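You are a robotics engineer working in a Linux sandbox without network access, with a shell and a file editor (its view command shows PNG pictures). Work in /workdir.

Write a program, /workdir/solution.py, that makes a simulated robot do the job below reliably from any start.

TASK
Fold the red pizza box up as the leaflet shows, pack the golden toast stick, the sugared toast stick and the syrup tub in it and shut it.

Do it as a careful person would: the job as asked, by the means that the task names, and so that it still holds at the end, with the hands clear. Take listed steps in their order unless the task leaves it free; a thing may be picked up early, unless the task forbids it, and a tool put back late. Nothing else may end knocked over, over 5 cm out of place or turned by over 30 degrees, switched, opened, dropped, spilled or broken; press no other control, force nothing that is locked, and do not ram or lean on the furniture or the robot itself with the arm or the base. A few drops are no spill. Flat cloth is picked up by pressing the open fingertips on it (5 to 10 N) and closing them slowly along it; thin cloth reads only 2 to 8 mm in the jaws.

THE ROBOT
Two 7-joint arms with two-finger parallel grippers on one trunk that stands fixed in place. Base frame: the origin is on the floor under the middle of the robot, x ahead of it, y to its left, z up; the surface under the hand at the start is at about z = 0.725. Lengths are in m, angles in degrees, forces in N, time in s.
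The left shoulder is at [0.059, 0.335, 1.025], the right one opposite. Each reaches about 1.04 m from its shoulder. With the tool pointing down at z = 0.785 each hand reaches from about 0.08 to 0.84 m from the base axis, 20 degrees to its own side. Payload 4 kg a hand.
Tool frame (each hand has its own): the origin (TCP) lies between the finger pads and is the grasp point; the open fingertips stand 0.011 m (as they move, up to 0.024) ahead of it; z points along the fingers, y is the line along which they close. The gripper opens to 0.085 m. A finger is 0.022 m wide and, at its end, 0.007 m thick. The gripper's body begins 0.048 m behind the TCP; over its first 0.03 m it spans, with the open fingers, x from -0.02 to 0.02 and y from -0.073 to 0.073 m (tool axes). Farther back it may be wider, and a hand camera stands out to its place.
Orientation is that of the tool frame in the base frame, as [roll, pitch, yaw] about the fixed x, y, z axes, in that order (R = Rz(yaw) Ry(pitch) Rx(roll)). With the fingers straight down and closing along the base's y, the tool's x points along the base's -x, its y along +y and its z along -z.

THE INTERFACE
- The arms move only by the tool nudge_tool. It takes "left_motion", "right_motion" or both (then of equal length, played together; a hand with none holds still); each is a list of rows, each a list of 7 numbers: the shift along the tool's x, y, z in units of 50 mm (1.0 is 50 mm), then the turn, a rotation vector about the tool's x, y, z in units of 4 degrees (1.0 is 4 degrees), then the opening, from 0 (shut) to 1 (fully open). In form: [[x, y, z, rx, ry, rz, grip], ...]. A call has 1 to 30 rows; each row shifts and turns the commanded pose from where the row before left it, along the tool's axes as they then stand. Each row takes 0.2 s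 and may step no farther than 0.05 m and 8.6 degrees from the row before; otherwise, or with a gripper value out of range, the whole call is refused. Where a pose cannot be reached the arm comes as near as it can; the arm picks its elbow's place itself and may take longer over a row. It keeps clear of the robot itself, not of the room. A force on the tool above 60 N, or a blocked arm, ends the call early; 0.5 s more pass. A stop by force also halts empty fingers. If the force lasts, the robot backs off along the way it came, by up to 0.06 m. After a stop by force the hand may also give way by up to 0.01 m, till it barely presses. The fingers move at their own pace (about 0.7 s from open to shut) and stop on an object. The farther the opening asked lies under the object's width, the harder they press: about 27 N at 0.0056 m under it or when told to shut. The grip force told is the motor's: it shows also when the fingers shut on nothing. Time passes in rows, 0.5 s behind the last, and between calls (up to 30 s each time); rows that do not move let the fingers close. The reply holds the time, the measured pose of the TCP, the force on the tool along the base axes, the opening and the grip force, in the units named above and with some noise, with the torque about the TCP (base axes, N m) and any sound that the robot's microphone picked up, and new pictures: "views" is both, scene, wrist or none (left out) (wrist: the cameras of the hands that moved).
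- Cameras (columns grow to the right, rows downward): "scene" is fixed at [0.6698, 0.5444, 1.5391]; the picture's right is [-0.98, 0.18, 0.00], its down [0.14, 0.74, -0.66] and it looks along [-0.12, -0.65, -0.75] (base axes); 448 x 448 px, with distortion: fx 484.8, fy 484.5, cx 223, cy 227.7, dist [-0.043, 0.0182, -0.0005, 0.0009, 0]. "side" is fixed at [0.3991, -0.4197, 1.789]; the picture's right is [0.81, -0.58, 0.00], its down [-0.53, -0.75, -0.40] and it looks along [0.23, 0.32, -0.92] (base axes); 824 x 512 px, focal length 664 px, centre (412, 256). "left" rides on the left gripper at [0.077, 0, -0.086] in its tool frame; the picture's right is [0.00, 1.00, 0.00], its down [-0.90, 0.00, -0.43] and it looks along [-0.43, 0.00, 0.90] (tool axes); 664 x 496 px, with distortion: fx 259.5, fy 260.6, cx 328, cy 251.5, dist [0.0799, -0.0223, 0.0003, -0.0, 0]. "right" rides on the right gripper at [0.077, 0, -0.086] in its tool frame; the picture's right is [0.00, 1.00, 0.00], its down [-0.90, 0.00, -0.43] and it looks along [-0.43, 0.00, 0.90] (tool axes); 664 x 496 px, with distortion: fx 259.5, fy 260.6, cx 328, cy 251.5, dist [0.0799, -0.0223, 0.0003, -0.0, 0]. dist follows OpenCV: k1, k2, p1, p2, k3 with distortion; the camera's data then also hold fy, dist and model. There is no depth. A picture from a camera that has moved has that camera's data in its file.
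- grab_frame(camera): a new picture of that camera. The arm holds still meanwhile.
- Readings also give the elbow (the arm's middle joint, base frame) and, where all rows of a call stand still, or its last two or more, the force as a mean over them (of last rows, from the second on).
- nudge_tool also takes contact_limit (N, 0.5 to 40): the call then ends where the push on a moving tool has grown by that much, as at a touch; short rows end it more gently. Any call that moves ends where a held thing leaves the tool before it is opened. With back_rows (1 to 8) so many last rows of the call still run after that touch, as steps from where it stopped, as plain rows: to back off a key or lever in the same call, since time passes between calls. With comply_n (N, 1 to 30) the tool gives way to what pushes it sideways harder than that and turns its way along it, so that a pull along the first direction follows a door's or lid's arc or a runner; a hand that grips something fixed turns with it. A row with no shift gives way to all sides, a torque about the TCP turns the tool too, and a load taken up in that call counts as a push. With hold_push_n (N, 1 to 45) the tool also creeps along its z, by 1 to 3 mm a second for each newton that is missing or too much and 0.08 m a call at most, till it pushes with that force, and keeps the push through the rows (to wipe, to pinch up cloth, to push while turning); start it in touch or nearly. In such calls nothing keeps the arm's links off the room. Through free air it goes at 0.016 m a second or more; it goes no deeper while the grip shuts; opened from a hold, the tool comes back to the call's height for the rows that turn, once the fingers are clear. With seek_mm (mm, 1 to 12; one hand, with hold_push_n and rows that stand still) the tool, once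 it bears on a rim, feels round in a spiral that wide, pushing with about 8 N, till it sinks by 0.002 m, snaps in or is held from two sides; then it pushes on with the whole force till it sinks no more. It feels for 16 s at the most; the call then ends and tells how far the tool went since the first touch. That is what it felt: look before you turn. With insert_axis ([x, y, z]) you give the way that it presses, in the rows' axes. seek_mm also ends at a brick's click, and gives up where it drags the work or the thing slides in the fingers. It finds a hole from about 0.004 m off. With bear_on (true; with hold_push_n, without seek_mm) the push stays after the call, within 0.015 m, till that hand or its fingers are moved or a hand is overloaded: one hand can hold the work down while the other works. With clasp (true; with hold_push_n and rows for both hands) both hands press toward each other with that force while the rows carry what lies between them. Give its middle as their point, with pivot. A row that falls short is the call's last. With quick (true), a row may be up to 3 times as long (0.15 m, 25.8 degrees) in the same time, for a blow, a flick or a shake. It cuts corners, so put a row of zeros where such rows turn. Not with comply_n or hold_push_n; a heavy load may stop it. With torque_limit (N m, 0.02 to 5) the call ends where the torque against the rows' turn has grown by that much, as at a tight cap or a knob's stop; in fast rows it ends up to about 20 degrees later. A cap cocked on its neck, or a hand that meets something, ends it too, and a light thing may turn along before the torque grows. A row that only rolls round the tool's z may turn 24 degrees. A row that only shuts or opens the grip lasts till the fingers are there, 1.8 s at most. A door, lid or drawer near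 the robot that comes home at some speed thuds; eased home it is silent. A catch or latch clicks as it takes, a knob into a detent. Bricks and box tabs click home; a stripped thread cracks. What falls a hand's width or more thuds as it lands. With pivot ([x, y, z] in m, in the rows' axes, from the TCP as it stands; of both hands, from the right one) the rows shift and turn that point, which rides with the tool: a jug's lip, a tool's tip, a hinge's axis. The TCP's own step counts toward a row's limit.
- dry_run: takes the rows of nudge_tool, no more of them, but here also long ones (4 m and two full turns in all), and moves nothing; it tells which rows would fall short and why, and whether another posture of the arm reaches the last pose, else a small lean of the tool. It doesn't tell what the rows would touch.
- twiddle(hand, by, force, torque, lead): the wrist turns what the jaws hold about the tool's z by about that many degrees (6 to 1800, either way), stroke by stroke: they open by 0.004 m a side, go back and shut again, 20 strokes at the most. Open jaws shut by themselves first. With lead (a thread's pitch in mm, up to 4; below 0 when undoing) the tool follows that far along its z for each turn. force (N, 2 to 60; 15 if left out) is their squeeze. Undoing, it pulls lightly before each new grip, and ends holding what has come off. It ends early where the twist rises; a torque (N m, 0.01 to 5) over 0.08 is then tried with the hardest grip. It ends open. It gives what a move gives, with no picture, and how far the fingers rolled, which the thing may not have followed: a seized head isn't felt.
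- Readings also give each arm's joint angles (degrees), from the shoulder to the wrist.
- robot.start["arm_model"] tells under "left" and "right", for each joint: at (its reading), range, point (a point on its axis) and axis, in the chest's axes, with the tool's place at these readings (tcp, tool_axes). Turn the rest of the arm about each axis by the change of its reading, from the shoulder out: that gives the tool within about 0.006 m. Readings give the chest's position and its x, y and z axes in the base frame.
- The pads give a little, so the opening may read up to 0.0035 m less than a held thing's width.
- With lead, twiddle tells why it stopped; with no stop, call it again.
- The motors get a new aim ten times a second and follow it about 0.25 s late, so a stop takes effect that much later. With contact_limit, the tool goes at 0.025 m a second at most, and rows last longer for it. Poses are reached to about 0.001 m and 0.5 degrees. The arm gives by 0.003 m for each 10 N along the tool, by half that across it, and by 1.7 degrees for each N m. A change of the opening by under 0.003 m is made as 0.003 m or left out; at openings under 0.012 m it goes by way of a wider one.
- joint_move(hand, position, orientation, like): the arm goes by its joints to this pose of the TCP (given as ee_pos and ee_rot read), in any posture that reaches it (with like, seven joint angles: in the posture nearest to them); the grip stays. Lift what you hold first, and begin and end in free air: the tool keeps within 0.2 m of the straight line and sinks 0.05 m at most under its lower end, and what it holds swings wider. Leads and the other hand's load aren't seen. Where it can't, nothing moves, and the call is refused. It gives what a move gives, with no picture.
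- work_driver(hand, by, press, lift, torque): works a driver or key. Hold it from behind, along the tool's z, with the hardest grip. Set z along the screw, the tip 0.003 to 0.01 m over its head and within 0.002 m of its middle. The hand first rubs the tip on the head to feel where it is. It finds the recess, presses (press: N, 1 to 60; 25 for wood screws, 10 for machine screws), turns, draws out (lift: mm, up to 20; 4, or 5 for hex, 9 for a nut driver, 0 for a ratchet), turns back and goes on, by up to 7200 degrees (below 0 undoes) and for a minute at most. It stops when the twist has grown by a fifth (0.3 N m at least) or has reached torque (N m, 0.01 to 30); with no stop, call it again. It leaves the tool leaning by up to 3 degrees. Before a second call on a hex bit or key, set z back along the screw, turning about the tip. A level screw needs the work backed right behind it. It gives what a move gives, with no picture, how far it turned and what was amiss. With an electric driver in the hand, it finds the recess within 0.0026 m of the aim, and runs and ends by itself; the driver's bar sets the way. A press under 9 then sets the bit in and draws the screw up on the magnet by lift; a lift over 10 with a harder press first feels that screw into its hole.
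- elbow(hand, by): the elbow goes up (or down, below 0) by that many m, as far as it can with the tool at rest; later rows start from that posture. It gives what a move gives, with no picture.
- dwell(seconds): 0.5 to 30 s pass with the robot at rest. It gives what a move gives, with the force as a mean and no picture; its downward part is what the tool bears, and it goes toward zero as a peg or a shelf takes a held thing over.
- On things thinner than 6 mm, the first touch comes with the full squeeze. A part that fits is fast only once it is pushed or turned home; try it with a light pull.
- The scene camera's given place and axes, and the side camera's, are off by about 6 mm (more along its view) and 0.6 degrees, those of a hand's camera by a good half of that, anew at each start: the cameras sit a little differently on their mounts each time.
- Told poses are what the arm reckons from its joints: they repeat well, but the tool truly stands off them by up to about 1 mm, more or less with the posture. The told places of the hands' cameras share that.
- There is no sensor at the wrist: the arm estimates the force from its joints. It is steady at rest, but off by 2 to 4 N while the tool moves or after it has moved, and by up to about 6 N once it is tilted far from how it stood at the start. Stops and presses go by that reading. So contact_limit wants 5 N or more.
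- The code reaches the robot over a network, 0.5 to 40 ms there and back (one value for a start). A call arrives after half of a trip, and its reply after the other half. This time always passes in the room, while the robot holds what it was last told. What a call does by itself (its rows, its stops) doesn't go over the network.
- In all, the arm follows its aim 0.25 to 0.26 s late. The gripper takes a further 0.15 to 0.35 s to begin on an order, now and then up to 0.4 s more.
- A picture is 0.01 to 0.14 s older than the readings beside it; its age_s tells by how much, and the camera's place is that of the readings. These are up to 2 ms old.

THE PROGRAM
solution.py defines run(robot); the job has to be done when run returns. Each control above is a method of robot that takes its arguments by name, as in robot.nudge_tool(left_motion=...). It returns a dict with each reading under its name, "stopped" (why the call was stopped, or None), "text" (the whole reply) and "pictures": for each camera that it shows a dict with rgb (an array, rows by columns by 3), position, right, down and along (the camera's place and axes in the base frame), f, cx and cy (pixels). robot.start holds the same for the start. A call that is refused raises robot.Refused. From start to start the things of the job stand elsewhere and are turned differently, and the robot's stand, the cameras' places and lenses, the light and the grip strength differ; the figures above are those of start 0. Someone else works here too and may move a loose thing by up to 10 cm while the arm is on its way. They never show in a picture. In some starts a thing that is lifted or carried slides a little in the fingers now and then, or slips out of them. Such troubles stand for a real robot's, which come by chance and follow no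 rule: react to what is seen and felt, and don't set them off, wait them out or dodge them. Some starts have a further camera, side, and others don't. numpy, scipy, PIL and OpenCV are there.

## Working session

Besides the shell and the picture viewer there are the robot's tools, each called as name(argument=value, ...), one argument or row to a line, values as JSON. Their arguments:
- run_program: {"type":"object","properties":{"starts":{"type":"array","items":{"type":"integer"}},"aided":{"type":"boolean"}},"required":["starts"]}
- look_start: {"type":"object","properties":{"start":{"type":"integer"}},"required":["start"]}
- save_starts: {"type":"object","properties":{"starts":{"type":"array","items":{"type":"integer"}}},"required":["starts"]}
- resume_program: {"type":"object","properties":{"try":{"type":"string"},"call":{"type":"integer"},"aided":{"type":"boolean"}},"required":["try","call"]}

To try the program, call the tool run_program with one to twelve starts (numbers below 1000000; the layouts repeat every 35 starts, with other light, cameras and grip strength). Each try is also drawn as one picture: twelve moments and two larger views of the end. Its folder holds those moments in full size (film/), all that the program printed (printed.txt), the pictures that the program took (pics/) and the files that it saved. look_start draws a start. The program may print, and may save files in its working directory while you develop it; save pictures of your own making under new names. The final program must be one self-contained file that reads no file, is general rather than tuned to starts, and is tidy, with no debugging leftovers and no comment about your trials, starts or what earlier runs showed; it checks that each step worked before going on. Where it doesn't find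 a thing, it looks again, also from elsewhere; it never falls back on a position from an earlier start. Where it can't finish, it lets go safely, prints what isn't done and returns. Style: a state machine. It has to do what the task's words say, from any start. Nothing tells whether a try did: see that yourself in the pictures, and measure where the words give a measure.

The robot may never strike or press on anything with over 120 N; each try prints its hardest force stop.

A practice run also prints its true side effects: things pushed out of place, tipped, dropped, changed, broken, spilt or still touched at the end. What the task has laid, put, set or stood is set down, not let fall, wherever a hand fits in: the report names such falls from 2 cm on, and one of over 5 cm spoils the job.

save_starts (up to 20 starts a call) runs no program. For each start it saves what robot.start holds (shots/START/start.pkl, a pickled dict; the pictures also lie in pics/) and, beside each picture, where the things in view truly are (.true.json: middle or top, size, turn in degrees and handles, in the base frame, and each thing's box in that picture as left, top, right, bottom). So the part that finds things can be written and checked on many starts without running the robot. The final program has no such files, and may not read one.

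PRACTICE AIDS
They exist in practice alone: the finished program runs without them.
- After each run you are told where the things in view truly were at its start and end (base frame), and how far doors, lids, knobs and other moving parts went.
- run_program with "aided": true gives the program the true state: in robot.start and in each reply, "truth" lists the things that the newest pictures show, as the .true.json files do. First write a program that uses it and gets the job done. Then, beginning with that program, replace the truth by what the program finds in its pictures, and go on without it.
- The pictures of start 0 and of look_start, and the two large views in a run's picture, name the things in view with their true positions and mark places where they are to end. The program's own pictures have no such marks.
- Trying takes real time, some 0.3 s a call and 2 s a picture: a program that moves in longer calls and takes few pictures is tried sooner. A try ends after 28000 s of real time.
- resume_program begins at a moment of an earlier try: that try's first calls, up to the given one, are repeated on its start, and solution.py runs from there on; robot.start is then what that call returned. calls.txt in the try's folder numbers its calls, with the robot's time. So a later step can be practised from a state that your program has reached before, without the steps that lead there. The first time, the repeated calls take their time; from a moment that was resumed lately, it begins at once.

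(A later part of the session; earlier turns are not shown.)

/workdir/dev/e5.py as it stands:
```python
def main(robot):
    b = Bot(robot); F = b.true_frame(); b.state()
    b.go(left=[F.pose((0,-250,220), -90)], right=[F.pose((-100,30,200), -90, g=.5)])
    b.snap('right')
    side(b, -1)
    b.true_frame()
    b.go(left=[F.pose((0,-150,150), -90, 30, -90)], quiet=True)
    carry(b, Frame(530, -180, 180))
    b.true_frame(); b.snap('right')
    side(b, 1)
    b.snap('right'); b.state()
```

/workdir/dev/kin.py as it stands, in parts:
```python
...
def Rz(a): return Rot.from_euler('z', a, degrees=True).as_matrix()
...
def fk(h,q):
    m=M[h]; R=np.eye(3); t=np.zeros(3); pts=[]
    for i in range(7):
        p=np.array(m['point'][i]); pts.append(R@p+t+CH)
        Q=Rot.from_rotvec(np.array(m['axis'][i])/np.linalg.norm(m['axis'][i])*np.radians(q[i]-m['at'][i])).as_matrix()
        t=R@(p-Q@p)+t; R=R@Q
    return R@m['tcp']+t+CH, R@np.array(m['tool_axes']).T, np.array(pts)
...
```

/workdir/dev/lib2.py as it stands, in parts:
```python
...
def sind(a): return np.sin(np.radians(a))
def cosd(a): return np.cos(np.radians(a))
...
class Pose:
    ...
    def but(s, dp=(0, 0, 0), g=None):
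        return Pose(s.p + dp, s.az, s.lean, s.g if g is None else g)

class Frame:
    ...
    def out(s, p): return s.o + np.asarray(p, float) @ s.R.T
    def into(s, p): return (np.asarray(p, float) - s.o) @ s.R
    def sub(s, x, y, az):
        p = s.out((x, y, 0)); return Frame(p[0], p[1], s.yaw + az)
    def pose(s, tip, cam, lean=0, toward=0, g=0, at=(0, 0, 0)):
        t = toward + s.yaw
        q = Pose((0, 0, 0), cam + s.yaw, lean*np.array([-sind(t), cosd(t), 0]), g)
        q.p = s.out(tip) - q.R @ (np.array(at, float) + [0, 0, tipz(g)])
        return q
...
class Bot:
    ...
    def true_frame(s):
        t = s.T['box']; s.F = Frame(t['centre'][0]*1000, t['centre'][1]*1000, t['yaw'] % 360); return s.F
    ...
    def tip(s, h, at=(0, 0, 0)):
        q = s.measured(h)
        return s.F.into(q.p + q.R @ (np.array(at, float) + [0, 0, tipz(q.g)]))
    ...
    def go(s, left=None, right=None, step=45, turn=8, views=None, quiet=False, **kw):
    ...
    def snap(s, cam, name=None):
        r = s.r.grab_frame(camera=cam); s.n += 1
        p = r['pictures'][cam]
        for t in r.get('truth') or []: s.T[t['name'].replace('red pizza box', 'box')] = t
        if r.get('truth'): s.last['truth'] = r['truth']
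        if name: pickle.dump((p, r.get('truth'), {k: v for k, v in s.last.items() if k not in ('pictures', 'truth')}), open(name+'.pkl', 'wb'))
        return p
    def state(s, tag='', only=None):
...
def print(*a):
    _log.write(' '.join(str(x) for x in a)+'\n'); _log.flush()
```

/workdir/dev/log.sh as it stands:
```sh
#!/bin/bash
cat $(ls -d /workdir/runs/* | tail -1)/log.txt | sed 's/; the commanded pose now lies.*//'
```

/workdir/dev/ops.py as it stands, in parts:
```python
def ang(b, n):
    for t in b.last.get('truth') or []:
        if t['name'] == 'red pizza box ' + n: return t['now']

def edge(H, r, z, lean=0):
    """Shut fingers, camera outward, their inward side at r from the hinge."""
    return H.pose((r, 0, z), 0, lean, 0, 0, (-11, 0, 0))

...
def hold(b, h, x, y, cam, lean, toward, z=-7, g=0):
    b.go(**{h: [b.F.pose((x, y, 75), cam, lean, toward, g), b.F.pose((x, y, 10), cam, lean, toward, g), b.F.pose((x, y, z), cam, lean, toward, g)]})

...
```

resume_program(
  try="runs/017_start26",
  call=5,
  aided=true,
)

```text
start 26: the program ran to its end; ended at 44 s after 29 calls; force stops 0; side effects: toast box is still touched; picture: runs/020_start26/film.png
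truly, at the start (base frame, m): red pizza box middle [0.563, -0.149, 0.726], turned -177.0 degrees; golden toast stick middle [0.529, 0.118, 0.743], turned -84.0 degrees; red pizza box inside top [0.563, -0.151, 0.728], turned -177.0 degrees; sugared toast stick middle [0.589, 0.12, 0.743], turned -93.0 degrees; syrup tub middle [0.654, 0.122, 0.747], turned -88.0 degrees; purple straw middle [0.62, 0.3, 0.8], turned 0.0 degrees; yellow straw middle [0.67, 0.3, 0.8], turned 0.0 degrees; red pizza box back wall middle [0.567, -0.257, 0.726], turned to -0.0 degrees (shut 90.0, open 0.0); red pizza box left back ear middle [0.669, -0.252, 0.726], turned to 0.0 degrees (shut 90.0, open 0.0); green straw middle [0.72, 0.3, 0.8], turned 0.0 degrees; red pizza box lid middle [0.572, -0.358, 0.726], turned to 0.0 degrees (shut 90.0, open 0.0); red pizza box right back ear middle [0.465, -0.261, 0.726], turned to 0.0 degrees (shut 90.0, open 0.0); purple straw cap middle [0.605, 0.37, 0.735], turned -90.0 degrees; straw holder middle [0.67, 0.3, 0.741], turned 0.0 degrees; red pizza box left lid wing middle [0.664, -0.358, 0.726], turned to 0.0 degrees (shut 90.0, open 0.0); red pizza box left side middle [0.665, -0.145, 0.726], turned to -0.0 degrees (shut 90.0, open 0.0)
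truly, at the end (base frame, m): red pizza box middle [0.563, -0.152, 0.726], turned -179.0 degrees; golden toast stick middle [0.529, 0.118, 0.743], turned -84.0 degrees; red pizza box inside top [0.563, -0.154, 0.728], turned -179.0 degrees; sugared toast stick middle [0.589, 0.12, 0.743], turned -93.0 degrees; syrup tub middle [0.654, 0.122, 0.747], turned -88.0 degrees; red pizza box right side middle [0.461, -0.155, 0.727], turned to 0.1 degrees (shut 90.0, open 0.0); red pizza box left side middle [0.665, -0.15, 0.726], turned to 0.0 degrees (shut 90.0, open 0.0); red pizza box front wall middle [0.56, -0.045, 0.727], turned to 0.0 degrees (shut 90.0, open 0.0); red pizza box right front ear middle [0.458, -0.048, 0.727], turned to 0.0 degrees (shut 90.0, open 0.0); red pizza box wall top middle [0.559, -0.016, 0.727], turned to -0.0 degrees (shut 90.0, open 0.0); red pizza box left back ear middle [0.667, -0.257, 0.727], turned to 0.0 degrees (shut 90.0, open 0.0); red pizza box left front ear middle [0.662, -0.042, 0.727], turned to 0.0 degrees (shut 90.0, open 0.0); red pizza box inner wall middle [0.558, 0.012, 0.727], turned to -0.0 degrees (shut 90.0, open 0.0); red pizza box back wall middle [0.565, -0.26, 0.726], turned to 0.0 degrees (shut 90.0, open 0.0); red pizza box right back ear middle [0.463, -0.262, 0.727], turned to 0.0 degrees (shut 90.0, open 0.0); pizza box leaflet middle [0.91, -0.125, 0.858], turned -74.0 degrees
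truly, parts that move: red pizza box back wall turns from 90 (shut) to 0 (open) degrees: -0 at the start, -0 to -0 on the way, 0 at the end; red pizza box left back ear turns from 90 (shut) to 0 (open) degrees: 0 at the start, 0 to 0 on the way, 0 at the end; red pizza box lid turns from 90 (shut) to 0 (open) degrees: 0 at the start, 0 to 0 on the way, 0 at the end; red pizza box right back ear turns from 90 (shut) to 0 (open) degrees: 0 at the start, 0 to 0 on the way, 0 at the end; red pizza box left lid wing turns from 90 (shut) to 0 (open) degrees: 0 at the start, 0 to 0 on the way, -0 at the end; red pizza box left side turns from 90 (shut) to 0 (open) degrees: -0 at the start, -0 to 11.6 on the way, 0 at the end; red pizza box left front ear turns from 90 (shut) to 0 (open) degrees: -0 at the start, -0 to -0 on the way, 0 at the end; red pizza box inner wall turns from 90 (shut) to 0 (open) degrees: 0 at the start, 0 to 0 on the way, -0 at the end
```

```bash
cd /workdir; dev/log.sh | cut -c1-150
```

```text
     box [0.564, -0.15, 0.726] -178.0 tilt 0 RS=0 FW=0 RFE=0 LS=0 WT=-0 IW=-0 BW=0 LBE=0 RBE=0 LFE=-0
side pre6.5
  r 50.3 z -0.1 a 0.0 h -0.1 pen 0.7 F [8.7 0.9 2.1]
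  r 49.5 z 4.1 a 4.7 h -0.0 pen 1.4 F [ 8.7 -0.8 -1.1]
  r 49.0 z 6.8 a 7.6 h 0.1 pen 1.5 F [ 8.5 -0.3 -1.7]
  r 48.9 z 8.0 a 9.3 h -0.2 pen 1.4 F [ 9.  -0.  -2.1]
  r 48.4 z 10.1 a 11.6 h -0.1 pen 1.5 F [ 8.9 -0.1 -2. ]
  r 47.6 z 12.9 a 11.2 h 3.0 pen 1.6 F [7.7 0.2 0.2]
  r 62.5 z 39.6 a -0.0 h 39.6 pen -23.0 F [-1.3 -1.3  0.3]
side pre 4
  r 49.7 z -0.1 a -0.0 h -0.1 pen 1.3 F [ 3.5 -1.1  4.8]
  r 49.2 z 3.6 a 4.1 h -0.0 pen 1.7 F [ 6.5 -1.5 -1.4]
  r 49.1 z 5.3 a 6.0 h -0.0 pen 1.6 F [ 6.4 -1.5 -1.7]
  r 48.6 z 7.6 a 8.5 h 0.1 pen 1.8 F [ 6.2 -1.6 -1.6]
  r 47.0 z 11.9 a -0.0 h 11.9 pen 2.5 F [ 0.6 -1.4  1. ]
  r 63.2 z 39.5 a -0.0 h 39.5 pen -23.5 F [-1.  -0.4  0.9]
side lean in
  r 49.9 z 0.0 a 0.0 h 0.0 pen 1.1 F [ 6.8 -0.3  1. ]
  r 49.4 z 4.9 a 5.5 h 0.0 pen 1.4 F [ 7.1 -0.1 -1.5]
  r 49.1 z 7.1 a 8.0 h 0.0 pen 1.3 F [ 7.2 -0.6 -1.5]
  r 48.7 z 8.5 a 9.7 h -0.1 pen 1.6 F [ 7.  -1.  -2.2]
  r 48.3 z 10.7 a 11.0 h 1.0 pen 1.5 F [ 7.2 -0.7 -1.7]
  r 43.7 z 13.3 a -0.0 h 13.3 pen 5.3 F [-0.3 -1.4  0.6]
  r 63.6 z 39.3 a -0.0 h 39.3 pen -23.7 F [ 1.5 -0.2  1. ]
side lean out
  r 48.8 z 3.6 a 0.0 h 3.6 pen 2.1 F [ 4.4 -0.9  4.5]
  r 46.3 z 7.3 a 0.0 h 7.3 pen 4.1 F [1.  0.5 0. ]
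  r 45.9 z 9.3 a 0.0 h 9.3 pen 4.1 F [0.5 0.6 0.2]
  r 61.7 z 42.4 a 0.0 h 42.4 pen -23.9 F [ 0.7 -1.9  0.9]
```

```bash
cd /workdir; cat > dev/e6.py <<'E'
def main(robot):
    b = Bot(robot); F = b.true_frame(); b.state()
    b.go(left=[b.cmd['left'].but((0,0,-5))])
    b.snap('right')
    for s in (-1, 1):
        H = F.sub(76.5*s, 10, 90-90*s)
        if s < 0:
            P = lambda r, z: edge(H, r, z); at = (-11, 0, 0); name = 'left side'
        else:
            b.go(left=[F.pose((45, -15, 60), -90, 30, -90), F.pose((-45, -15, 60), -90, 30, -90)], right=[F.pose((-130, 10, 100), -90, g=.8), F.pose((100, 10, 100), -90, g=.8)], quiet=True)
            hold(b, 'left', -45, -15, -90, 30, -90, -12); b.true_frame(); H = b.F.sub(76.5*s, 10, 90-90*s); F = b.F
            P = lambda r, z: outer(H, r, z, -90, 4, 0.8); at = (0, -34, 0); name = 'right side'
        b.go(right=[P(62, 40), P(62, 10), P(60, 10), P(60, -3)], quiet=True)
        def rep():
            t = H.into(F.out(b.tip('right', at))); a = ang(b, name); f = np.array(b.last['right_force'])@H.R
            print(f'  r {t[0]:.1f} z {t[2]:.1f} a {a} h {t[2]-51*sind(a):.1f} pen {51-np.hypot(t[0],t[2]):.1f} F', f.round(1), f'T {f[0]*t[2]-f[2]*t[0]:.0f}', b.T['box']['centre'])
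            return a
        r = 51-13
        b.go(right=[P(r, -2)], step=5, quiet=True); rep()
        for a in (8, 12, 15, 18, 21, 25, 30, 35, 40, 50):
            b.go(right=[P(r*cosd(a), r*sind(a))], quiet=True, step=3)
            if rep() < a*.7-6: break
        b.go(right=[P(62, r*sind(a)), P(62, 70)], quiet=True); rep()
def outer(H, r, z, cam, lean=10, g=0.5):
    return H.pose((r, 0, z), cam, lean, 0, g, (0, np.sign(cam)*g*42.5, 0))
E
cat dev/lib2.py dev/ops.py dev/e6.py > solution.py
```

```text
(no output)
```

resume_program(
  try="runs/017_start26",
  call=5,
  aided=true,
)

```text
start 26: the program ran to its end; ended at 25 s after 8 calls; force stops 1, the hardest at 60 N; side effects: none; picture: runs/021_start26/film.png
truly, at the start (base frame, m): red pizza box middle [0.563, -0.149, 0.726], turned -177.0 degrees; golden toast stick middle [0.529, 0.118, 0.743], turned -84.0 degrees; red pizza box inside top [0.563, -0.151, 0.728], turned -177.0 degrees; sugared toast stick middle [0.589, 0.12, 0.743], turned -93.0 degrees; syrup tub middle [0.654, 0.122, 0.747], turned -88.0 degrees; purple straw middle [0.62, 0.3, 0.8], turned 0.0 degrees; yellow straw middle [0.67, 0.3, 0.8], turned 0.0 degrees; red pizza box back wall middle [0.567, -0.257, 0.726], turned to -0.0 degrees (shut 90.0, open 0.0); red pizza box left back ear middle [0.669, -0.252, 0.726], turned to 0.0 degrees (shut 90.0, open 0.0); green straw middle [0.72, 0.3, 0.8], turned 0.0 degrees; red pizza box lid middle [0.572, -0.358, 0.726], turned to 0.0 degrees (shut 90.0, open 0.0); red pizza box right back ear middle [0.465, -0.261, 0.726], turned to 0.0 degrees (shut 90.0, open 0.0); purple straw cap middle [0.605, 0.37, 0.735], turned -90.0 degrees; straw holder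 middle [0.67, 0.3, 0.741], turned 0.0 degrees; red pizza box left lid wing middle [0.664, -0.358, 0.726], turned to 0.0 degrees (shut 90.0, open 0.0); red pizza box left side middle [0.665, -0.145, 0.726], turned to -0.0 degrees (shut 90.0, open 0.0)
truly, at the end (base frame, m): red pizza box middle [0.551, -0.152, 0.726], turned -178.0 degrees; golden toast stick middle [0.529, 0.118, 0.743], turned -84.0 degrees; red pizza box inside top [0.551, -0.154, 0.728], turned -178.0 degrees; sugared toast stick middle [0.589, 0.12, 0.743], turned -93.0 degrees; syrup tub middle [0.654, 0.122, 0.747], turned -88.0 degrees; red pizza box right side middle [0.449, -0.157, 0.727], turned to 0.1 degrees (shut 90.0, open 0.0); red pizza box right front ear middle [0.444, -0.049, 0.727], turned to 0.0 degrees (shut 90.0, open 0.0); red pizza box back wall middle [0.556, -0.259, 0.727], turned to 0.0 degrees (shut 90.0, open 0.0); red pizza box front wall middle [0.546, -0.045, 0.727], turned to 0.0 degrees (shut 90.0, open 0.0); red pizza box right back ear middle [0.454, -0.263, 0.727], turned to 0.1 degrees (shut 90.0, open 0.0); red pizza box wall top middle [0.545, -0.016, 0.727], turned to -0.0 degrees (shut 90.0, open 0.0); red pizza box left side middle [0.653, -0.148, 0.727], turned to 1.2 degrees (shut 90.0, open 0.0); red pizza box inner wall middle [0.544, 0.012, 0.727], turned to -0.0 degrees (shut 90.0, open 0.0); red pizza box left back ear middle [0.657, -0.255, 0.727], turned to 0.0 degrees (shut 90.0, open 0.0); red pizza box left front ear middle [0.648, -0.04, 0.727], turned to 0.0 degrees (shut 90.0, open 0.0); red pizza box lid middle [0.56, -0.361, 0.727], turned to -0.0 degrees (shut 90.0, open 0.0)
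truly, parts that move: red pizza box back wall turns from 90 (shut) to 0 (open) degrees: -0 at the start, -0 to -0 on the way, 0 at the end; red pizza box left back ear turns from 90 (shut) to 0 (open) degrees: 0 at the start, 0 to 0 on the way, 0 at the end; red pizza box lid turns from 90 (shut) to 0 (open) degrees: 0 at the start, 0 to 0 on the way, -0 at the end; red pizza box right back ear turns from 90 (shut) to 0 (open) degrees: 0 at the start, 0 to 0.1 on the way, 0.1 at the end; red pizza box left lid wing turns from 90 (shut) to 0 (open) degrees: 0 at the start, 0 to 0 on the way, 0 at the end; red pizza box left side turns from 90 (shut) to 0 (open) degrees: -0 at the start, -0 to 2 on the way, 1.2 at the end; red pizza box left front ear turns from 90 (shut) to 0 (open) degrees: -0 at the start, -0 to -0 on the way, 0 at the end; red pizza box inner wall turns from 90 (shut) to 0 (open) degrees: 0 at the start, 0 to 0 on the way, -0 at the end
```

```bash
cd /workdir; dev/log.sh | cut -c1-150
```

```text
     box [0.564, -0.15, 0.726] -178.0 tilt 0 RS=0 FW=0 RFE=0 LS=0 WT=-0 IW=-0 BW=0 LBE=0 RBE=0 LFE=-0
[1] l tip [ 46.1 -18.7   7.4] err [-0.  -0.1  4.9] 0.1 F [ 3.8 -4.8 27.5] w 0.0 q [24, 56, -16, 87, -31, 23, -96]
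   !! ['stopped in row 16 (right hand): the force on the tool passed its limit at 60 N (the readings are from after the stop); the commanded pose is n
  r 40.4 z -0.1 a 0.0 h -0.1 pen 10.6 F [ 5.4 -1.   3.5] T -142 [0.554, -0.152, 0.726]
  r 37.7 z 4.4 a 2.0 h 2.6 pen 13.0 F [ 1.8 -0.9  0.4] T -7 [0.551, -0.152, 0.726]
  r 36.5 z 7.7 a 1.2 h 6.6 pen 13.7 F [ 0.2 -0.2  0.9] T -31 [0.551, -0.152, 0.726]
  r 61.9 z 69.7 a 1.2 h 68.6 pen -42.2 F [ 0.4 -0.4  0.1] T 21 [0.551, -0.152, 0.726]
   !! ['stopped in row 18 (left hand): the arm was blocked; the commanded pose is now the measured one']
[26.8, 50.4, -11.1, 81.2, -31.7, 48.1, -95.5] [-3.8, 43.9, -32.7, 88.0, 18.5, 58.9, 48.0]
ABORT
```

```bash
cd /workdir; python3 - <<'E'
s=open('dev/e6.py').read()
s=s.replace("b.go(right=[P(62, 40), P(62, 10), P(60, 10), P(60, -3)], quiet=True)","b.go(right=[P(62, 40), P(60, 8), P(60, 4), P(60, 1), P(60, -2.5)], quiet=True)")
s=s.replace("""b.go(left=[F.pose((45, -15, 60), -90, 30, -90), F.pose((-45, -15, 60), -90, 30, -90)], right=[F.pose((-130, 10, 100), -90, g=.8), F.pose((100, 10, 100), -90, g=.8)], quiet=True)""","""b.go(left=[F.pose((45, -15, 60), -90, 30, -90), F.pose((0, -150, 100), -90, 30, -90)], quiet=True)
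            b.go(right=[F.pose((-130, 30, 100), -90, g=.8), F.pose((100, 30, 100), -90, g=.8)], quiet=True)""")
open('dev/e6.py','w').write(s)
s=open('dev/ops.py').read()
s=s.replace("b.F.pose((x, y, 10), cam, lean, toward, g), b.F.pose((x, y, z), cam, lean, toward, g)]","*[b.F.pose((x, y, k), cam, lean, toward, g) for k in (16, 11, 7, 3, -2, z)]]")
open('dev/ops.py','w').write(s)
E
cat dev/lib2.py dev/ops.py dev/e6.py > solution.py
```

```text
(no output)
```

resume_program(
  try="runs/017_start26",
  call=5,
  aided=true,
)

```text
start 26: the program ran to its end; ended at 50 s after 31 calls; force stops 0; side effects: toast box is still touched; picture: runs/022_start26/film.png
truly, at the start (base frame, m): red pizza box middle [0.563, -0.149, 0.726], turned -177.0 degrees; golden toast stick middle [0.529, 0.118, 0.743], turned -84.0 degrees; red pizza box inside top [0.563, -0.151, 0.728], turned -177.0 degrees; sugared toast stick middle [0.589, 0.12, 0.743], turned -93.0 degrees; syrup tub middle [0.654, 0.122, 0.747], turned -88.0 degrees; purple straw middle [0.62, 0.3, 0.8], turned 0.0 degrees; yellow straw middle [0.67, 0.3, 0.8], turned 0.0 degrees; red pizza box back wall middle [0.567, -0.257, 0.726], turned to -0.0 degrees (shut 90.0, open 0.0); red pizza box left back ear middle [0.669, -0.252, 0.726], turned to 0.0 degrees (shut 90.0, open 0.0); green straw middle [0.72, 0.3, 0.8], turned 0.0 degrees; red pizza box lid middle [0.572, -0.358, 0.726], turned to 0.0 degrees (shut 90.0, open 0.0); red pizza box right back ear middle [0.465, -0.261, 0.726], turned to 0.0 degrees (shut 90.0, open 0.0); purple straw cap middle [0.605, 0.37, 0.735], turned -90.0 degrees; straw holder middle [0.67, 0.3, 0.741], turned 0.0 degrees; red pizza box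 left lid wing middle [0.664, -0.358, 0.726], turned to 0.0 degrees (shut 90.0, open 0.0); red pizza box left side middle [0.665, -0.145, 0.726], turned to -0.0 degrees (shut 90.0, open 0.0)
truly, at the end (base frame, m): red pizza box middle [0.571, -0.156, 0.726], turned -178.0 degrees; golden toast stick middle [0.529, 0.118, 0.743], turned -84.0 degrees; red pizza box inside top [0.571, -0.158, 0.728], turned -178.0 degrees; sugared toast stick middle [0.589, 0.12, 0.743], turned -93.0 degrees; syrup tub middle [0.654, 0.122, 0.747], turned -88.0 degrees; red pizza box left side middle [0.672, -0.154, 0.734], turned to 17.0 degrees (shut 90.0, open 0.0); red pizza box right side middle [0.469, -0.159, 0.731], turned to 10.3 degrees (shut 90.0, open 0.0); red pizza box front wall middle [0.568, -0.049, 0.727], turned to 0.0 degrees (shut 90.0, open 0.0); red pizza box left front ear middle [0.669, -0.046, 0.734], turned to -0.0 degrees (shut 90.0, open 0.0); red pizza box wall top middle [0.567, -0.02, 0.727], turned to -0.0 degrees (shut 90.0, open 0.0); red pizza box right back ear middle [0.472, -0.266, 0.731], turned to 0.1 degrees (shut 90.0, open 0.0); red pizza box right front ear middle [0.466, -0.052, 0.731], turned to 0.0 degrees (shut 90.0, open 0.0); red pizza box inner wall middle [0.566, 0.008, 0.727], turned to -0.0 degrees (shut 90.0, open 0.0); red pizza box back wall middle [0.574, -0.264, 0.726], turned to 0.1 degrees (shut 90.0, open 0.0); red pizza box left back ear middle [0.674, -0.26, 0.734], turned to 0.0 degrees (shut 90.0, open 0.0); red pizza box right lid wing middle [0.485, -0.371, 0.727], turned to 0.0 degrees (shut 90.0, open 0.0)
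truly, parts that move: red pizza box back wall turns from 90 (shut) to 0 (open) degrees: -0 at the start, -0 to 0.1 on the way, 0.1 at the end; red pizza box left back ear turns from 90 (shut) to 0 (open) degrees: 0 at the start, 0 to 0 on the way, 0 at the end; red pizza box lid turns from 90 (shut) to 0 (open) degrees: 0 at the start, 0 to 0 on the way, 0 at the end; red pizza box right back ear turns from 90 (shut) to 0 (open) degrees: 0 at the start, 0 to 0.1 on the way, 0.1 at the end; red pizza box left lid wing turns from 90 (shut) to 0 (open) degrees: 0 at the start, 0 to 0 on the way, -0 at the end; red pizza box left side turns from 90 (shut) to 0 (open) degrees: -0 at the start, -0 to 43.9 on the way, 17 at the end; red pizza box left front ear turns from 90 (shut) to 0 (open) degrees: -0 at the start, -0 to -0 on the way, -0 at the end; red pizza box inner wall turns from 90 (shut) to 0 (open) degrees: 0 at the start, 0 to 0 on the way, -0 at the end
```

```bash
cd /workdir; dev/log.sh | cut -c1-150
```

```text
     box [0.564, -0.15, 0.726] -178.0 tilt 0 RS=0 FW=0 RFE=0 LS=0 WT=-0 IW=-0 BW=0 LBE=0 RBE=0 LFE=-0
[1] l tip [ 46.1 -18.7   7.4] err [-0.  -0.1  4.9] 0.1 F [ 3.8 -4.8 27.5] w 0.0 q [24, 56, -16, 87, -31, 23, -96]
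  r 48.8 z 1.4 a 1.6 h -0.1 pen 2.2 F [17.  -2.1 -0.2] T 33 [0.562, -0.152, 0.726]
  r 47.9 z 7.4 a 8.6 h -0.2 pen 2.6 F [14.9 -2.9 -1.3] T 172 [0.562, -0.152, 0.726]
  r 47.3 z 9.8 a 11.1 h -0.0 pen 2.7 F [14.7 -2.8 -1.2] T 201 [0.562, -0.152, 0.726]
  r 46.8 z 12.8 a 14.3 h 0.2 pen 2.4 F [15.8 -1.7 -1. ] T 248 [0.562, -0.152, 0.726]
  r 46.3 z 13.7 a 15.5 h 0.1 pen 2.7 F [15.4 -2.7 -0.8] T 248 [0.562, -0.152, 0.726]
  r 45.7 z 16.1 a 18.4 h 0.0 pen 2.5 F [14.9 -2.8 -0.4] T 258 [0.562, -0.152, 0.726]
  r 44.5 z 19.3 a 22.1 h 0.1 pen 2.5 F [15.  -3.5  0.7] T 258 [0.562, -0.152, 0.726]
  r 42.9 z 22.9 a 26.8 h -0.1 pen 2.3 F [14.6 -3.   1.2] T 283 [0.562, -0.152, 0.726]
  r 41.1 z 26.3 a 31.0 h 0.0 pen 2.2 F [14.2 -3.4  1.8] T 299 [0.562, -0.152, 0.726]
  r 39.2 z 29.2 a 35.0 h -0.1 pen 2.1 F [14.7 -3.9  3. ] T 310 [0.562, -0.152, 0.726]
  r 34.4 z 35.5 a 43.9 h 0.1 pen 1.6 F [13.4 -4.9  4.7] T 315 [0.562, -0.152, 0.726]
  r 62.3 z 69.3 a 17.0 h 54.4 pen -42.2 F [1.1 0.2 0.1] T 70 [0.562, -0.152, 0.726]
[18] l tip [-46.3 -13.7   7.3] err [-1.1  1.  19.2] 0.7 F [10.  -9.1 41.3] w 0.0 q [23, 64, -12, 66, -26, 38, -100]
  r 45.0 z -1.2 a -0.0 h -1.2 pen 5.9 F [12.   1.6  9.1] T -425 [0.567, -0.155, 0.726]
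  r 44.0 z 1.4 a 2.6 h -0.9 pen 7.0 F [ 9.4  1.7 -0.9] T 53 [0.569, -0.156, 0.726]
  r 43.6 z 3.6 a 4.9 h -0.7 pen 7.3 F [ 9.7  1.8 -1.2] T 88 [0.569, -0.156, 0.726]
  r 43.3 z 5.7 a 7.0 h -0.5 pen 7.4 F [10.   1.7 -1.1] T 105 [0.569, -0.156, 0.726]
  r 42.9 z 7.1 a 8.9 h -0.8 pen 7.5 F [ 9.6  1.8 -1.3] T 124 [0.57, -0.156, 0.726]
  r 42.4 z 9.1 a 11.2 h -0.8 pen 7.6 F [10.   2.9 -1.1] T 137 [0.57, -0.156, 0.726]
  r 41.7 z 11.1 a 13.4 h -0.7 pen 7.8 F [10.2  3.7 -1.2] T 163 [0.57, -0.156, 0.726]
  r 40.2 z 14.2 a 16.9 h -0.6 pen 8.3 F [11.1  3.  -1. ] T 198 [0.57, -0.156, 0.726]
  r 39.3 z 17.2 a 20.7 h -0.8 pen 8.1 F [11.6  3.3  0.3] T 187 [0.57, -0.156, 0.726]
  r 37.3 z 20.0 a 24.5 h -1.2 pen 8.7 F [13.1  2.2  1.4] T 211 [0.57, -0.156, 0.726]
  r 33.2 z 26.2 a 32.7 h -1.4 pen 8.7 F [15.   3.9  3.5] T 276 [0.571, -0.156, 0.726]
  r 60.5 z 68.4 a 10.3 h 59.3 pen -40.3 F [-0.4  1.9  0.7] T -67 [0.571, -0.156, 0.726]
```

```bash
cd /workdir; cat > dev/fitk.py <<'E'
import re,glob,sys,numpy as np
sys.path.insert(0,'dev')
from kin import *
D=[]
for f,yaw in (('016_start24',90),('015_start24',91),('017_start26',182),('019_start26',182),('021_start26',182)):
    for l in open(f'runs/{f}/log.txt'):
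        m=re.match(r'\[\d+\] (\w) tip \[(.*?)\] err \[(.*?)\] (\S+) F \[(.*?)\] w (\S+) q \[(.*)\]',l)
        if not m: continue
        e=np.array(m[3].split(),float); F=np.array(m[5].split(),float); q=np.array(m[7].split(','),float)
        if np.linalg.norm(F)<7 or float(m[4])>3 or np.linalg.norm(e)<4: continue
        if f[:3]=='021' and m[1]=='l': continue
        D.append(('left' if m[1]=='l' else 'right',q,Rz(yaw)@e,Rz(yaw)@F,float(m[6]),float(m[4])))
D.append(('left',np.array([23,64,-12,66,-26,38,-100.]),Rz(182)@[-1.1,1,19.2],Rz(182)@[10,-9.1,41.3],0,.7))
def jac(h,q,ahead):
    p,R,_=fk(h,q); P=p+R[:,2]*ahead; J=np.zeros((3,7))
    for i in range(7):
        d=q.copy(); d[i]+=0.01; a,A,_=fk(h,d); J[:,i]=(a+A[:,2]*ahead-P)/np.radians(0.01)
    return J
A=[];y=[]
for h,q,e,F,w,_ in D:
    A.append(jac(h,q,0)*(jac(h,q,0.022).T@F)*1000); y.append(e)
A=np.vstack(A); y=np.hstack(y)
from scipy.optimize import nnls
for name,B in (('all',np.eye(7)[:,:6]),('two',np.array([[1,1,1,1,0,0,0],[0,0,0,0,1,1,1.]]).T)):
    c,_=nnls(A@B,y); print(name,1/np.maximum(c,1e-9),(A@B@c-y).std())
for d,r in zip(D,(A@B@c).reshape(-1,3)): print(d[0][0],d[2].round(1),r.round(1),d[3].round(1))
E
python3 dev/fitk.py | cut -c1-120 | (head -6; echo; tail -12)
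```

```text
all [9.66608329e+02 6.06643075e+02 9.17009442e+02 1.00000000e+09
 1.00000000e+09 2.57257229e+02] 2.1556018416940437
two [810.01144784 530.75245718] 2.551280481285687
r [0.5 0.1 8.7] [1.4 0.2 4.3] [-4.7 -2.5 15.5]
r [2.7 6.7 8.8] [2.5 6.2 3.7] [1.4 6.9 7. ]
r [3.1 5.  8.7] [3.8 5.3 5.6] [-0.3  5.2 14.6]
```

```bash
cd /workdir; python3 - <<'E' > tmp/o.txt
exec(open('dev/fitk.py').read().split("A=[];y=[]")[0])
from scipy.optimize import nnls
A=[];y=[]
for h,q,e,F,w,_ in D:
    R=fk(h,q)[1]; z=R[:,2]; Fa=z*(z@F)
    A.append(np.c_[jac(h,q,0)*(jac(h,q,0.022).T@F)*1000,Fa,F-Fa]); y.append(e)
A=np.vstack(A); y=np.hstack(y)
for name,B in (('all',np.eye(9)),('two',np.array([[1,1,1,1,0,0,0,0,0],[0,0,0,0,1,1,1.,0,0],[0,0,0,0,0,0,0,1,0],[0,0,0,0,0,0,0,0,1]]).T)):
    c,_=nnls(A@B,y); print(name,(1/np.maximum(c[:-2],1e-5)).round(),c[-2:].round(2),(A@B@c-y).std())
for d,r in list(zip(D,(A@B@c).reshape(-1,3)))[-14:]: print(d[0][0],d[2].round(1),r.round(1),d[3].round(1))
E
cat tmp/o.txt
```

```text
all [  1263.   2603.    826.    704. 100000.   8009. 100000.] [0.41 0.21] 1.2832565793228106
two [1402. 1726.] [0.34 0.28] 1.345748277264302
r [ 3.2 -3.9  8.8] [ 2.3 -3.7  8.2] [-1.3 -5.3 12. ]
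r [0.7 0.1 4.5] [-0.2 -0.5  4. ] [-2.5 -1.6  8.2]
r [1.9 1.1 4.4] [1.7 0.5 4. ] [1.3 0.  7.1]
r [ 1.9  1.2 10. ] [1.4 0.1 9.4] [-1.9 -1.9 18.5]
r [2.5 7.  9.3] [0.8 6.4 8.8] [-1.7  8.1 16.5]
l [ 0.4 -1.6 14.3] [ 2.2 -1.2 13. ] [-1.7  3.  20.4]
r [ 5.1 -1.5  1.2] [ 6.3 -1.   2.9] [11.  -0.   1.2]
l [ 1.3 -0.5 14.6] [ 2.8 -0.5 11.4] [-0.8  2.7 15.7]
r [-4.7 -0.7  1.3] [-3.6 -0.8  2.9] [-7.5 -1.8  8.3]
l [ 0.8 -1.3 14.3] [ 1.5 -1.1 13.4] [-2.9  3.6 20.9]
r [ 5.5 -1.2  2.3] [ 6.  -0.7  3.1] [9.9 0.1 1.2]
l [ 1.1 -2.  14.4] [ 2.5 -0.5 12.7] [-1.9  3.4 17.6]
r [-4.7  0.4  2. ] [-4.3  0.3  3.6] [-8.9 -0.5  9.9]
l [ 1.1 -1.  19.2] [ 1.6 -1.7 28.3] [-10.3   8.7  41.3]
```

```bash
cd /workdir; cat > dev/ops.py <<'E'
def ang(b, n):
    for t in b.last.get('truth') or []:
        if t['name'] == 'red pizza box ' + n: return t['now']
OTHER = {'left': 'right', 'right': 'left'}

def edge(H, r, z, lean=0):
    """Shut fingers, camera outward, their inward side at r from the hinge."""
    return H.pose((r, 0, z), 0, lean, 0, 0, (-11, 0, 0))

def pry(b, h, H, w, top=50, tag=None):
    o = OTHER[h]; rest = b.cmd[o]
    P = lambda r, z: edge(H, r, z)
    b.go(**{h: [P(w+8, z) for z in (30, 8, 4, 1, -2)]}, quiet=True)
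    f0 = (np.array(b.last[h+'_force']) @ H.R)[0]
    r = w - 11
    brace = rest.but(H.R[:, 0]*5)
    for _ in range(3):
        b.go(**{h: [P(r, -2)], o: [brace]}, step=5)
        f = (np.array(b.last[h+'_force']) @ H.R)[0]
        if f > 13.5: break
        r -= (15.5 - f)*0.9
    shift = H.into(b.F.out(b.tip(h, (-11, 0, 0))))[0] + 2 - w
    H = H.sub(shift, 0, 0); r -= shift
    print('    shift', round(shift, 1), 'r', round(r, 1))
    b.go(**{h: [P(r*cosd(a), r*sind(a)) for a in np.linspace(0, top, 9)]}); b.state('pried', tag)
    b.go(**{h: [P(w+7, r*sind(top)-4)], o: [rest]}, step=10, quiet=True); b.state('sprung', tag)
    return H

def overfold(b, h, H, w, A, tag=None, dbg=False):
    P = lambda r, z: edge(H, r, z)
    def arc(a): return P(np.interp(a, [60, 100], [w-5, w-11])*cosd(a)+1.5*sind(a), min(w*sind(a)-11, 1.5+(w-11)*sind(a)))
    b.go(**{h: [P(w+5, 4)]}, step=20, quiet=True)
    if dbg:
        for a in np.arange(20, A+1, 10): b.go(**{h: [arc(a)]}); b.state(a, tag)
    else: b.go(**{h: [arc(a) for a in np.arange(20, A+1, 10)]}); b.state(A, tag)
    b.go(**{h: [arc(a) for a in np.arange(A, 79, -20)]+[P(w-20, w-12), P(w-16, 80)]}, quiet=True); b.state('released', tag)

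def hold(b, h, x, y, cam, lean, toward, z=-10, g=0):
    b.go(**{h: [b.F.pose((x, y, k), cam, lean, toward, g) for k in (75, 16, 11, 7, 3, -2, z)]})

def up(b, h, dz=80):
    b.go(**{h: [b.cmd[h].but((0, 0, 12)), b.cmd[h].but((0, 0, dz))]}, quiet=True)

def side(b, s, dbg=False):
    F = b.F
    H = F.sub(76.5*s, 5, 90-90*s)
    b.go(left=[F.pose((0, -170, 110), -90, 30, -90)], quiet=True)
    b.go(right=[edge(H, 59, 90)], quiet=True)
    hold(b, 'left', -45*s, -10, -90, 30, -90)
    tag = 'LS LFE LBE' if s < 0 else 'RS RFE RBE'
    H = pry(b, 'right', H, 51, tag=tag)
    overfold(b, 'right', H, 51, 160, tag, dbg=dbg)
    up(b, 'left')

def carry(b, goal, s=-1):
    F = b.F
    P = lambda F, z, g: F.pose((80*s, 15, z), -90, g=g)
    b.go(right=[P(F, 80, 0.6), P(F, 25, 0.6), P(F, 25, 0), P(F, 25, 0)]); b.state('gripped', 'LS')
    b.go(right=[P(goal, 25, 0)], step=25, turn=5); b.state('carried', 'LS')
    b.go(right=[P(goal, 25, 0.6), P(goal, 25, 0.6), P(goal, 90, 0.6)]); b.state('let go', 'LS')
E
sed -i 's/side(b, -1)/side(b, -1, True)/' dev/e5.py; cat dev/lib2.py dev/ops.py dev/e5.py > solution.py
```

```text
(no output)
```

run_program(
  starts=[26],
  aided=true,
)

```text
start 26: the program ran to its end; ended at 67 s after 45 calls; force stops 0; side effects: none; picture: runs/023_start26/film.png
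truly, at the start (base frame, m): red pizza box middle [0.563, -0.149, 0.726], turned -177.0 degrees; golden toast stick middle [0.529, 0.118, 0.743], turned -84.0 degrees; red pizza box inside top [0.563, -0.151, 0.728], turned -177.0 degrees; sugared toast stick middle [0.589, 0.12, 0.743], turned -93.0 degrees; syrup tub middle [0.654, 0.122, 0.747], turned -88.0 degrees; purple straw middle [0.62, 0.3, 0.8], turned 0.0 degrees; yellow straw middle [0.67, 0.3, 0.8], turned 0.0 degrees; red pizza box back wall middle [0.567, -0.257, 0.726], turned to -0.0 degrees (shut 90.0, open 0.0); red pizza box left back ear middle [0.669, -0.252, 0.726], turned to 0.0 degrees (shut 90.0, open 0.0); green straw middle [0.72, 0.3, 0.8], turned 0.0 degrees; red pizza box lid middle [0.572, -0.358, 0.726], turned to 0.0 degrees (shut 90.0, open 0.0); red pizza box right back ear middle [0.465, -0.261, 0.726], turned to 0.0 degrees (shut 90.0, open 0.0); purple straw cap middle [0.605, 0.37, 0.735], turned -90.0 degrees; straw holder middle [0.67, 0.3, 0.741], turned 0.0 degrees; red pizza box left lid wing middle [0.664, -0.358, 0.726], turned to 0.0 degrees (shut 90.0, open 0.0); red pizza box left side middle [0.665, -0.145, 0.726], turned to -0.0 degrees (shut 90.0, open 0.0)
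truly, at the end (base frame, m): red pizza box middle [0.538, -0.182, 0.726], turned -179.0 degrees; golden toast stick middle [0.529, 0.118, 0.743], turned -84.0 degrees; red pizza box inside top [0.538, -0.184, 0.728], turned -179.0 degrees; sugared toast stick middle [0.589, 0.12, 0.743], turned -93.0 degrees; syrup tub middle [0.654, 0.122, 0.747], turned -88.0 degrees; red pizza box left side middle [0.621, -0.181, 0.751], turned to 75.8 degrees (shut 90.0, open 0.0); red pizza box right side middle [0.437, -0.183, 0.732], turned to 12.2 degrees (shut 90.0, open 0.0); red pizza box left front ear middle [0.624, -0.074, 0.75], turned to -8.6 degrees (shut 90.0, open 0.0); red pizza box front wall middle [0.537, -0.075, 0.727], turned to 0.0 degrees (shut 90.0, open 0.0); red pizza box right back ear middle [0.438, -0.29, 0.732], turned to 0.1 degrees (shut 90.0, open 0.0); red pizza box right front ear middle [0.436, -0.075, 0.732], turned to 0.0 degrees (shut 90.0, open 0.0); red pizza box wall top middle [0.537, -0.046, 0.727], turned to 0.0 degrees (shut 90.0, open 0.0); red pizza box left back ear middle [0.626, -0.287, 0.75], turned to -8.5 degrees (shut 90.0, open 0.0); red pizza box back wall middle [0.539, -0.289, 0.726], turned to 0.0 degrees (shut 90.0, open 0.0); red pizza box inner wall middle [0.537, -0.017, 0.727], turned to -0.0 degrees (shut 90.0, open 0.0); red pizza box right lid wing middle [0.449, -0.395, 0.727], turned to 0.0 degrees (shut 90.0, open 0.0)
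truly, parts that move: red pizza box back wall turns from 90 (shut) to 0 (open) degrees: -0 at the start, -0 to 0.1 on the way, 0 at the end; red pizza box left back ear turns from 90 (shut) to 0 (open) degrees: 0 at the start, -20.7 to 0.1 on the way, -8.5 at the end; red pizza box lid turns from 90 (shut) to 0 (open) degrees: 0 at the start, -0.1 to 0 on the way, -0.1 at the end; red pizza box right back ear turns from 90 (shut) to 0 (open) degrees: 0 at the start, 0 to 0.1 on the way, 0.1 at the end; red pizza box left lid wing turns from 90 (shut) to 0 (open) degrees: 0 at the start, 0 to 0 on the way, 0 at the end; red pizza box left side turns from 90 (shut) to 0 (open) degrees: -0 at the start, -0 to 144.9 on the way, 75.8 at the end; red pizza box left front ear turns from 90 (shut) to 0 (open) degrees: -0 at the start, -20.7 to -0 on the way, -8.6 at the end; red pizza box inner wall turns from 90 (shut) to 0 (open) degrees: 0 at the start, 0 to 0 on the way, -0 at the end
```

```bash
cd /workdir; dev/log.sh | cut -c1-150 | sed 's/ q \[.*//'
```

```text
     box [0.563, -0.149, 0.726] -177.0 tilt 0 BW=-0 LBE=0 L=0 RBE=0 LLW=0 LS=-0
[2] l tip [   0.2 -249.7  221.3] err [0.2 0.2 1.3] 0.1 F [-0.7 -0.5  0.4] w 0.0
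[2] r tip [-99.5  30.4 198.3] err [ 0.5  0.4 -1.7] 0.2 F [-0.8  0.2  0.2] w 42.3
[6] l tip [45.4 -9.   7.4] err [ 0.5  0.8 17.3] 0.5 F [ 4.  -6.3 25. ] w 0.0
[8] l tip [44.5 -7.1  7.5] err [ 4.3  2.7 17.4] 0.8 F [ 9.3 -6.5 26.2] w 0.0
[8] r tip [-138.     8.     1.8] err [-9.8  3.   3.8] 1.7 F [-17.9   0.9   0. ] w 0.0
    shift 1.5 r 38.5
[9] r tip [-123.7    8.1   36.6] err [-9.3  3.1  7.1] 1.5 F [-13.2   2.4   6.8] w 0.0
    pried box [0.563, -0.152, 0.726] -178.0 tilt 0 LS=45 LBE=0 LFE=0
    sprung box [0.563, -0.152, 0.726] -178.0 tilt 0 LS=19 LFE=0 LBE=0
[12] r tip [-134.5    5.2    8. ] err [-1.6  0.1  1.6] 0.5 F [-5.2 -0.7 -0.3] w 0.0
    20 box [0.563, -0.152, 0.726] -178.0 tilt 0 LS=23 LFE=0 LBE=0
[13] r tip [-131.3    5.4   14.9] err [-1.5  0.4  0.4] 0.4 F [-4.2 -0.6 -0.8] w 0.0
    30 box [0.563, -0.152, 0.726] -178.0 tilt 0 LS=32 LFE=0 LBE=0
[14] r tip [-126.9    5.    21.2] err [-1.6 -0.1 -0.6] 0.3 F [-4.7 -0.4 -0.9] w 0.0
    40 box [0.563, -0.152, 0.726] -178.0 tilt 0 LS=40 LFE=0 LBE=0
[15] r tip [-121.     5.3   27.5] err [-1.1  0.2 -0.6] 0.4 F [-5.6  0.9 -1.3] w 0.0
    50 box [0.563, -0.152, 0.726] -178.0 tilt 0 LS=50 LFE=0 LBE=0
[16] r tip [-114.5    5.2   32.8] err [-1.   0.2 -0.4] 0.4 F [-5.   1.  -1.2] w 0.0
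    60 box [0.563, -0.152, 0.726] -178.0 tilt 0 LS=60 LFE=0 LBE=0
[17] r tip [-106.4    4.9   36.8] err [-0.7 -0.1 -0.1] 0.3 F [-4.5  1.6  0.2] w 0.0
    70 box [0.563, -0.152, 0.726] -178.0 tilt 0 LS=70 LFE=0 LBE=0
[18] r tip [-98.5   4.9  39.3] err [-0.5 -0.1  0.1] 0.3 F [-4.4  1.5 -0.3] w 0.0
    80 box [0.563, -0.152, 0.726] -178.0 tilt 0 LS=79 LFE=0 LBE=0
[19] r tip [-91.7   4.7  40.2] err [-1.1 -0.3  0.2] 0.3 F [-3.9  0.5  0.3] w 0.0
    90 box [0.563, -0.152, 0.726] -178.0 tilt 0 LS=87 LFE=0 LBE=0
[20] r tip [-85.2   4.9  40.1] err [-1.4 -0.1  0.9] 0.5 F [-5.2 -0.3  1.1] w 0.0
    100 box [0.563, -0.152, 0.726] -178.0 tilt 0 LS=95 LFE=0 LBE=0
[21] r tip [-78.5   4.8  38.6] err [-1.5 -0.2  1.7] 0.5 F [-4.1  0.7  3.2] w 0.0
    110 box [0.563, -0.152, 0.726] -178.0 tilt 0 LS=105 LFE=0 LBE=0
[22] r tip [-72.    4.9  35.2] err [-1.6 -0.1  2. ] 0.4 F [-3.   0.6  4.3] w 0.0
    120 box [0.563, -0.152, 0.726] -178.0 tilt 0 LS=116 LFE=0 LBE=0
[23] r tip [-65.5   5.2  30.2] err [-1.   0.1  2.1] 0.3 F [-2.8 -0.5  4.5] w 0.0
    130 box [0.563, -0.152, 0.726] -178.0 tilt 0 LS=129 LFE=0 LBE=0
[24] r tip [-62.4   5.1  27.1] err [-2.8  0.1  5.3] 0.7 F [-4.7 -0.4  8.2] w 0.0
    140 box [0.563, -0.152, 0.726] -178.0 tilt 0 LS=136 LFE=-2 LBE=-2
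[25] r tip [-60.9   5.   24.8] err [-5.4 -0.  10.3] 1.0 F [-4.9  0.5 14.7] w 0.0
    150 box [0.563, -0.152, 0.726] -178.0 tilt 0 LS=140 LFE=-10 LBE=-10
[26] r tip [-60.    4.7  21.9] err [-7.6 -0.3 15.5] 1.2 F [-5.4  1.6 21.9] w 0.0
    160 box [0.563, -0.152, 0.726] -178.0 tilt 0 LS=145 LFE=-21 LBE=-21
    released box [0.563, -0.152, 0.726] -178.0 tilt 0 LS=76 LFE=-9 LBE=-9
[30] r tip [-79.5  15.7  23.6] err [ 0.5  0.6 -1.4] 0.3 F [1.  0.1 1.6] w 2.7
    gripped box [0.566, -0.151, 0.726] -178.0 tilt 0 LS=90
[31] r tip [-44.6  46.7  23.8] err [ 0.8  1.  -1.2] 0.3 F [-0.5 -0.3  0.1] w 2.7
    carried box [0.533, -0.181, 0.727] 180.0 tilt 0 LS=90
[32] r tip [-44.5  45.8  88.6] err [ 1.   0.2 -1.4] 0.2 F [-0.6  0.2 -0.4] w 51.2
    let go box [0.533, -0.181, 0.726] 180.0 tilt 0 LS=76
[36] l tip [-44.8  -8.    7.4] err [ 0.1  1.8 17.3] 0.6 F [ 5.7 -3.8 22.7] w 0.0
[38] l tip [-45.7  -7.7   7.6] err [-5.4  2.  17.4] 1.2 F [-1.6  0.7 19.2] w 0.0
[38] r tip [136.8   5.1  -0.1] err [8.9 0.1 1.9] 1.0 F [14.9 -0.4 13.4] w 0.0
    shift 0.3 r 39.7
[39] r tip [123.3   6.6  28.6] err [ 9.5  1.4 -1.8] 1.3 F [12.9  2.3  4.6] w 0.0
    pried box [0.54, -0.183, 0.726] -180.0 tilt 0 RS=34 RBE=0 RFE=0
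    sprung box [0.54, -0.183, 0.726] -180.0 tilt 0 RS=11 RBE=0 RFE=0
[42] r tip [50.7  5.6  5.3] err [-0.   0.6 -1.1] 0.1 F [ 0.6 -0.1  0.3] w 0.0
    160 box [0.54, -0.183, 0.726] -180.0 tilt 0 RS=12 RBE=0 RFE=0
    released box [0.54, -0.183, 0.726] -180.0 tilt 0 RS=12 RBE=0 RFE=0
     box [0.538, -0.182, 0.726] -179.0 tilt 0 LS=76 RS=12 LFE=-9 FW=0 RBE=0 RFE=0 WT=0 LBE=-8 BW=0 IW=-0 RLW=0
```

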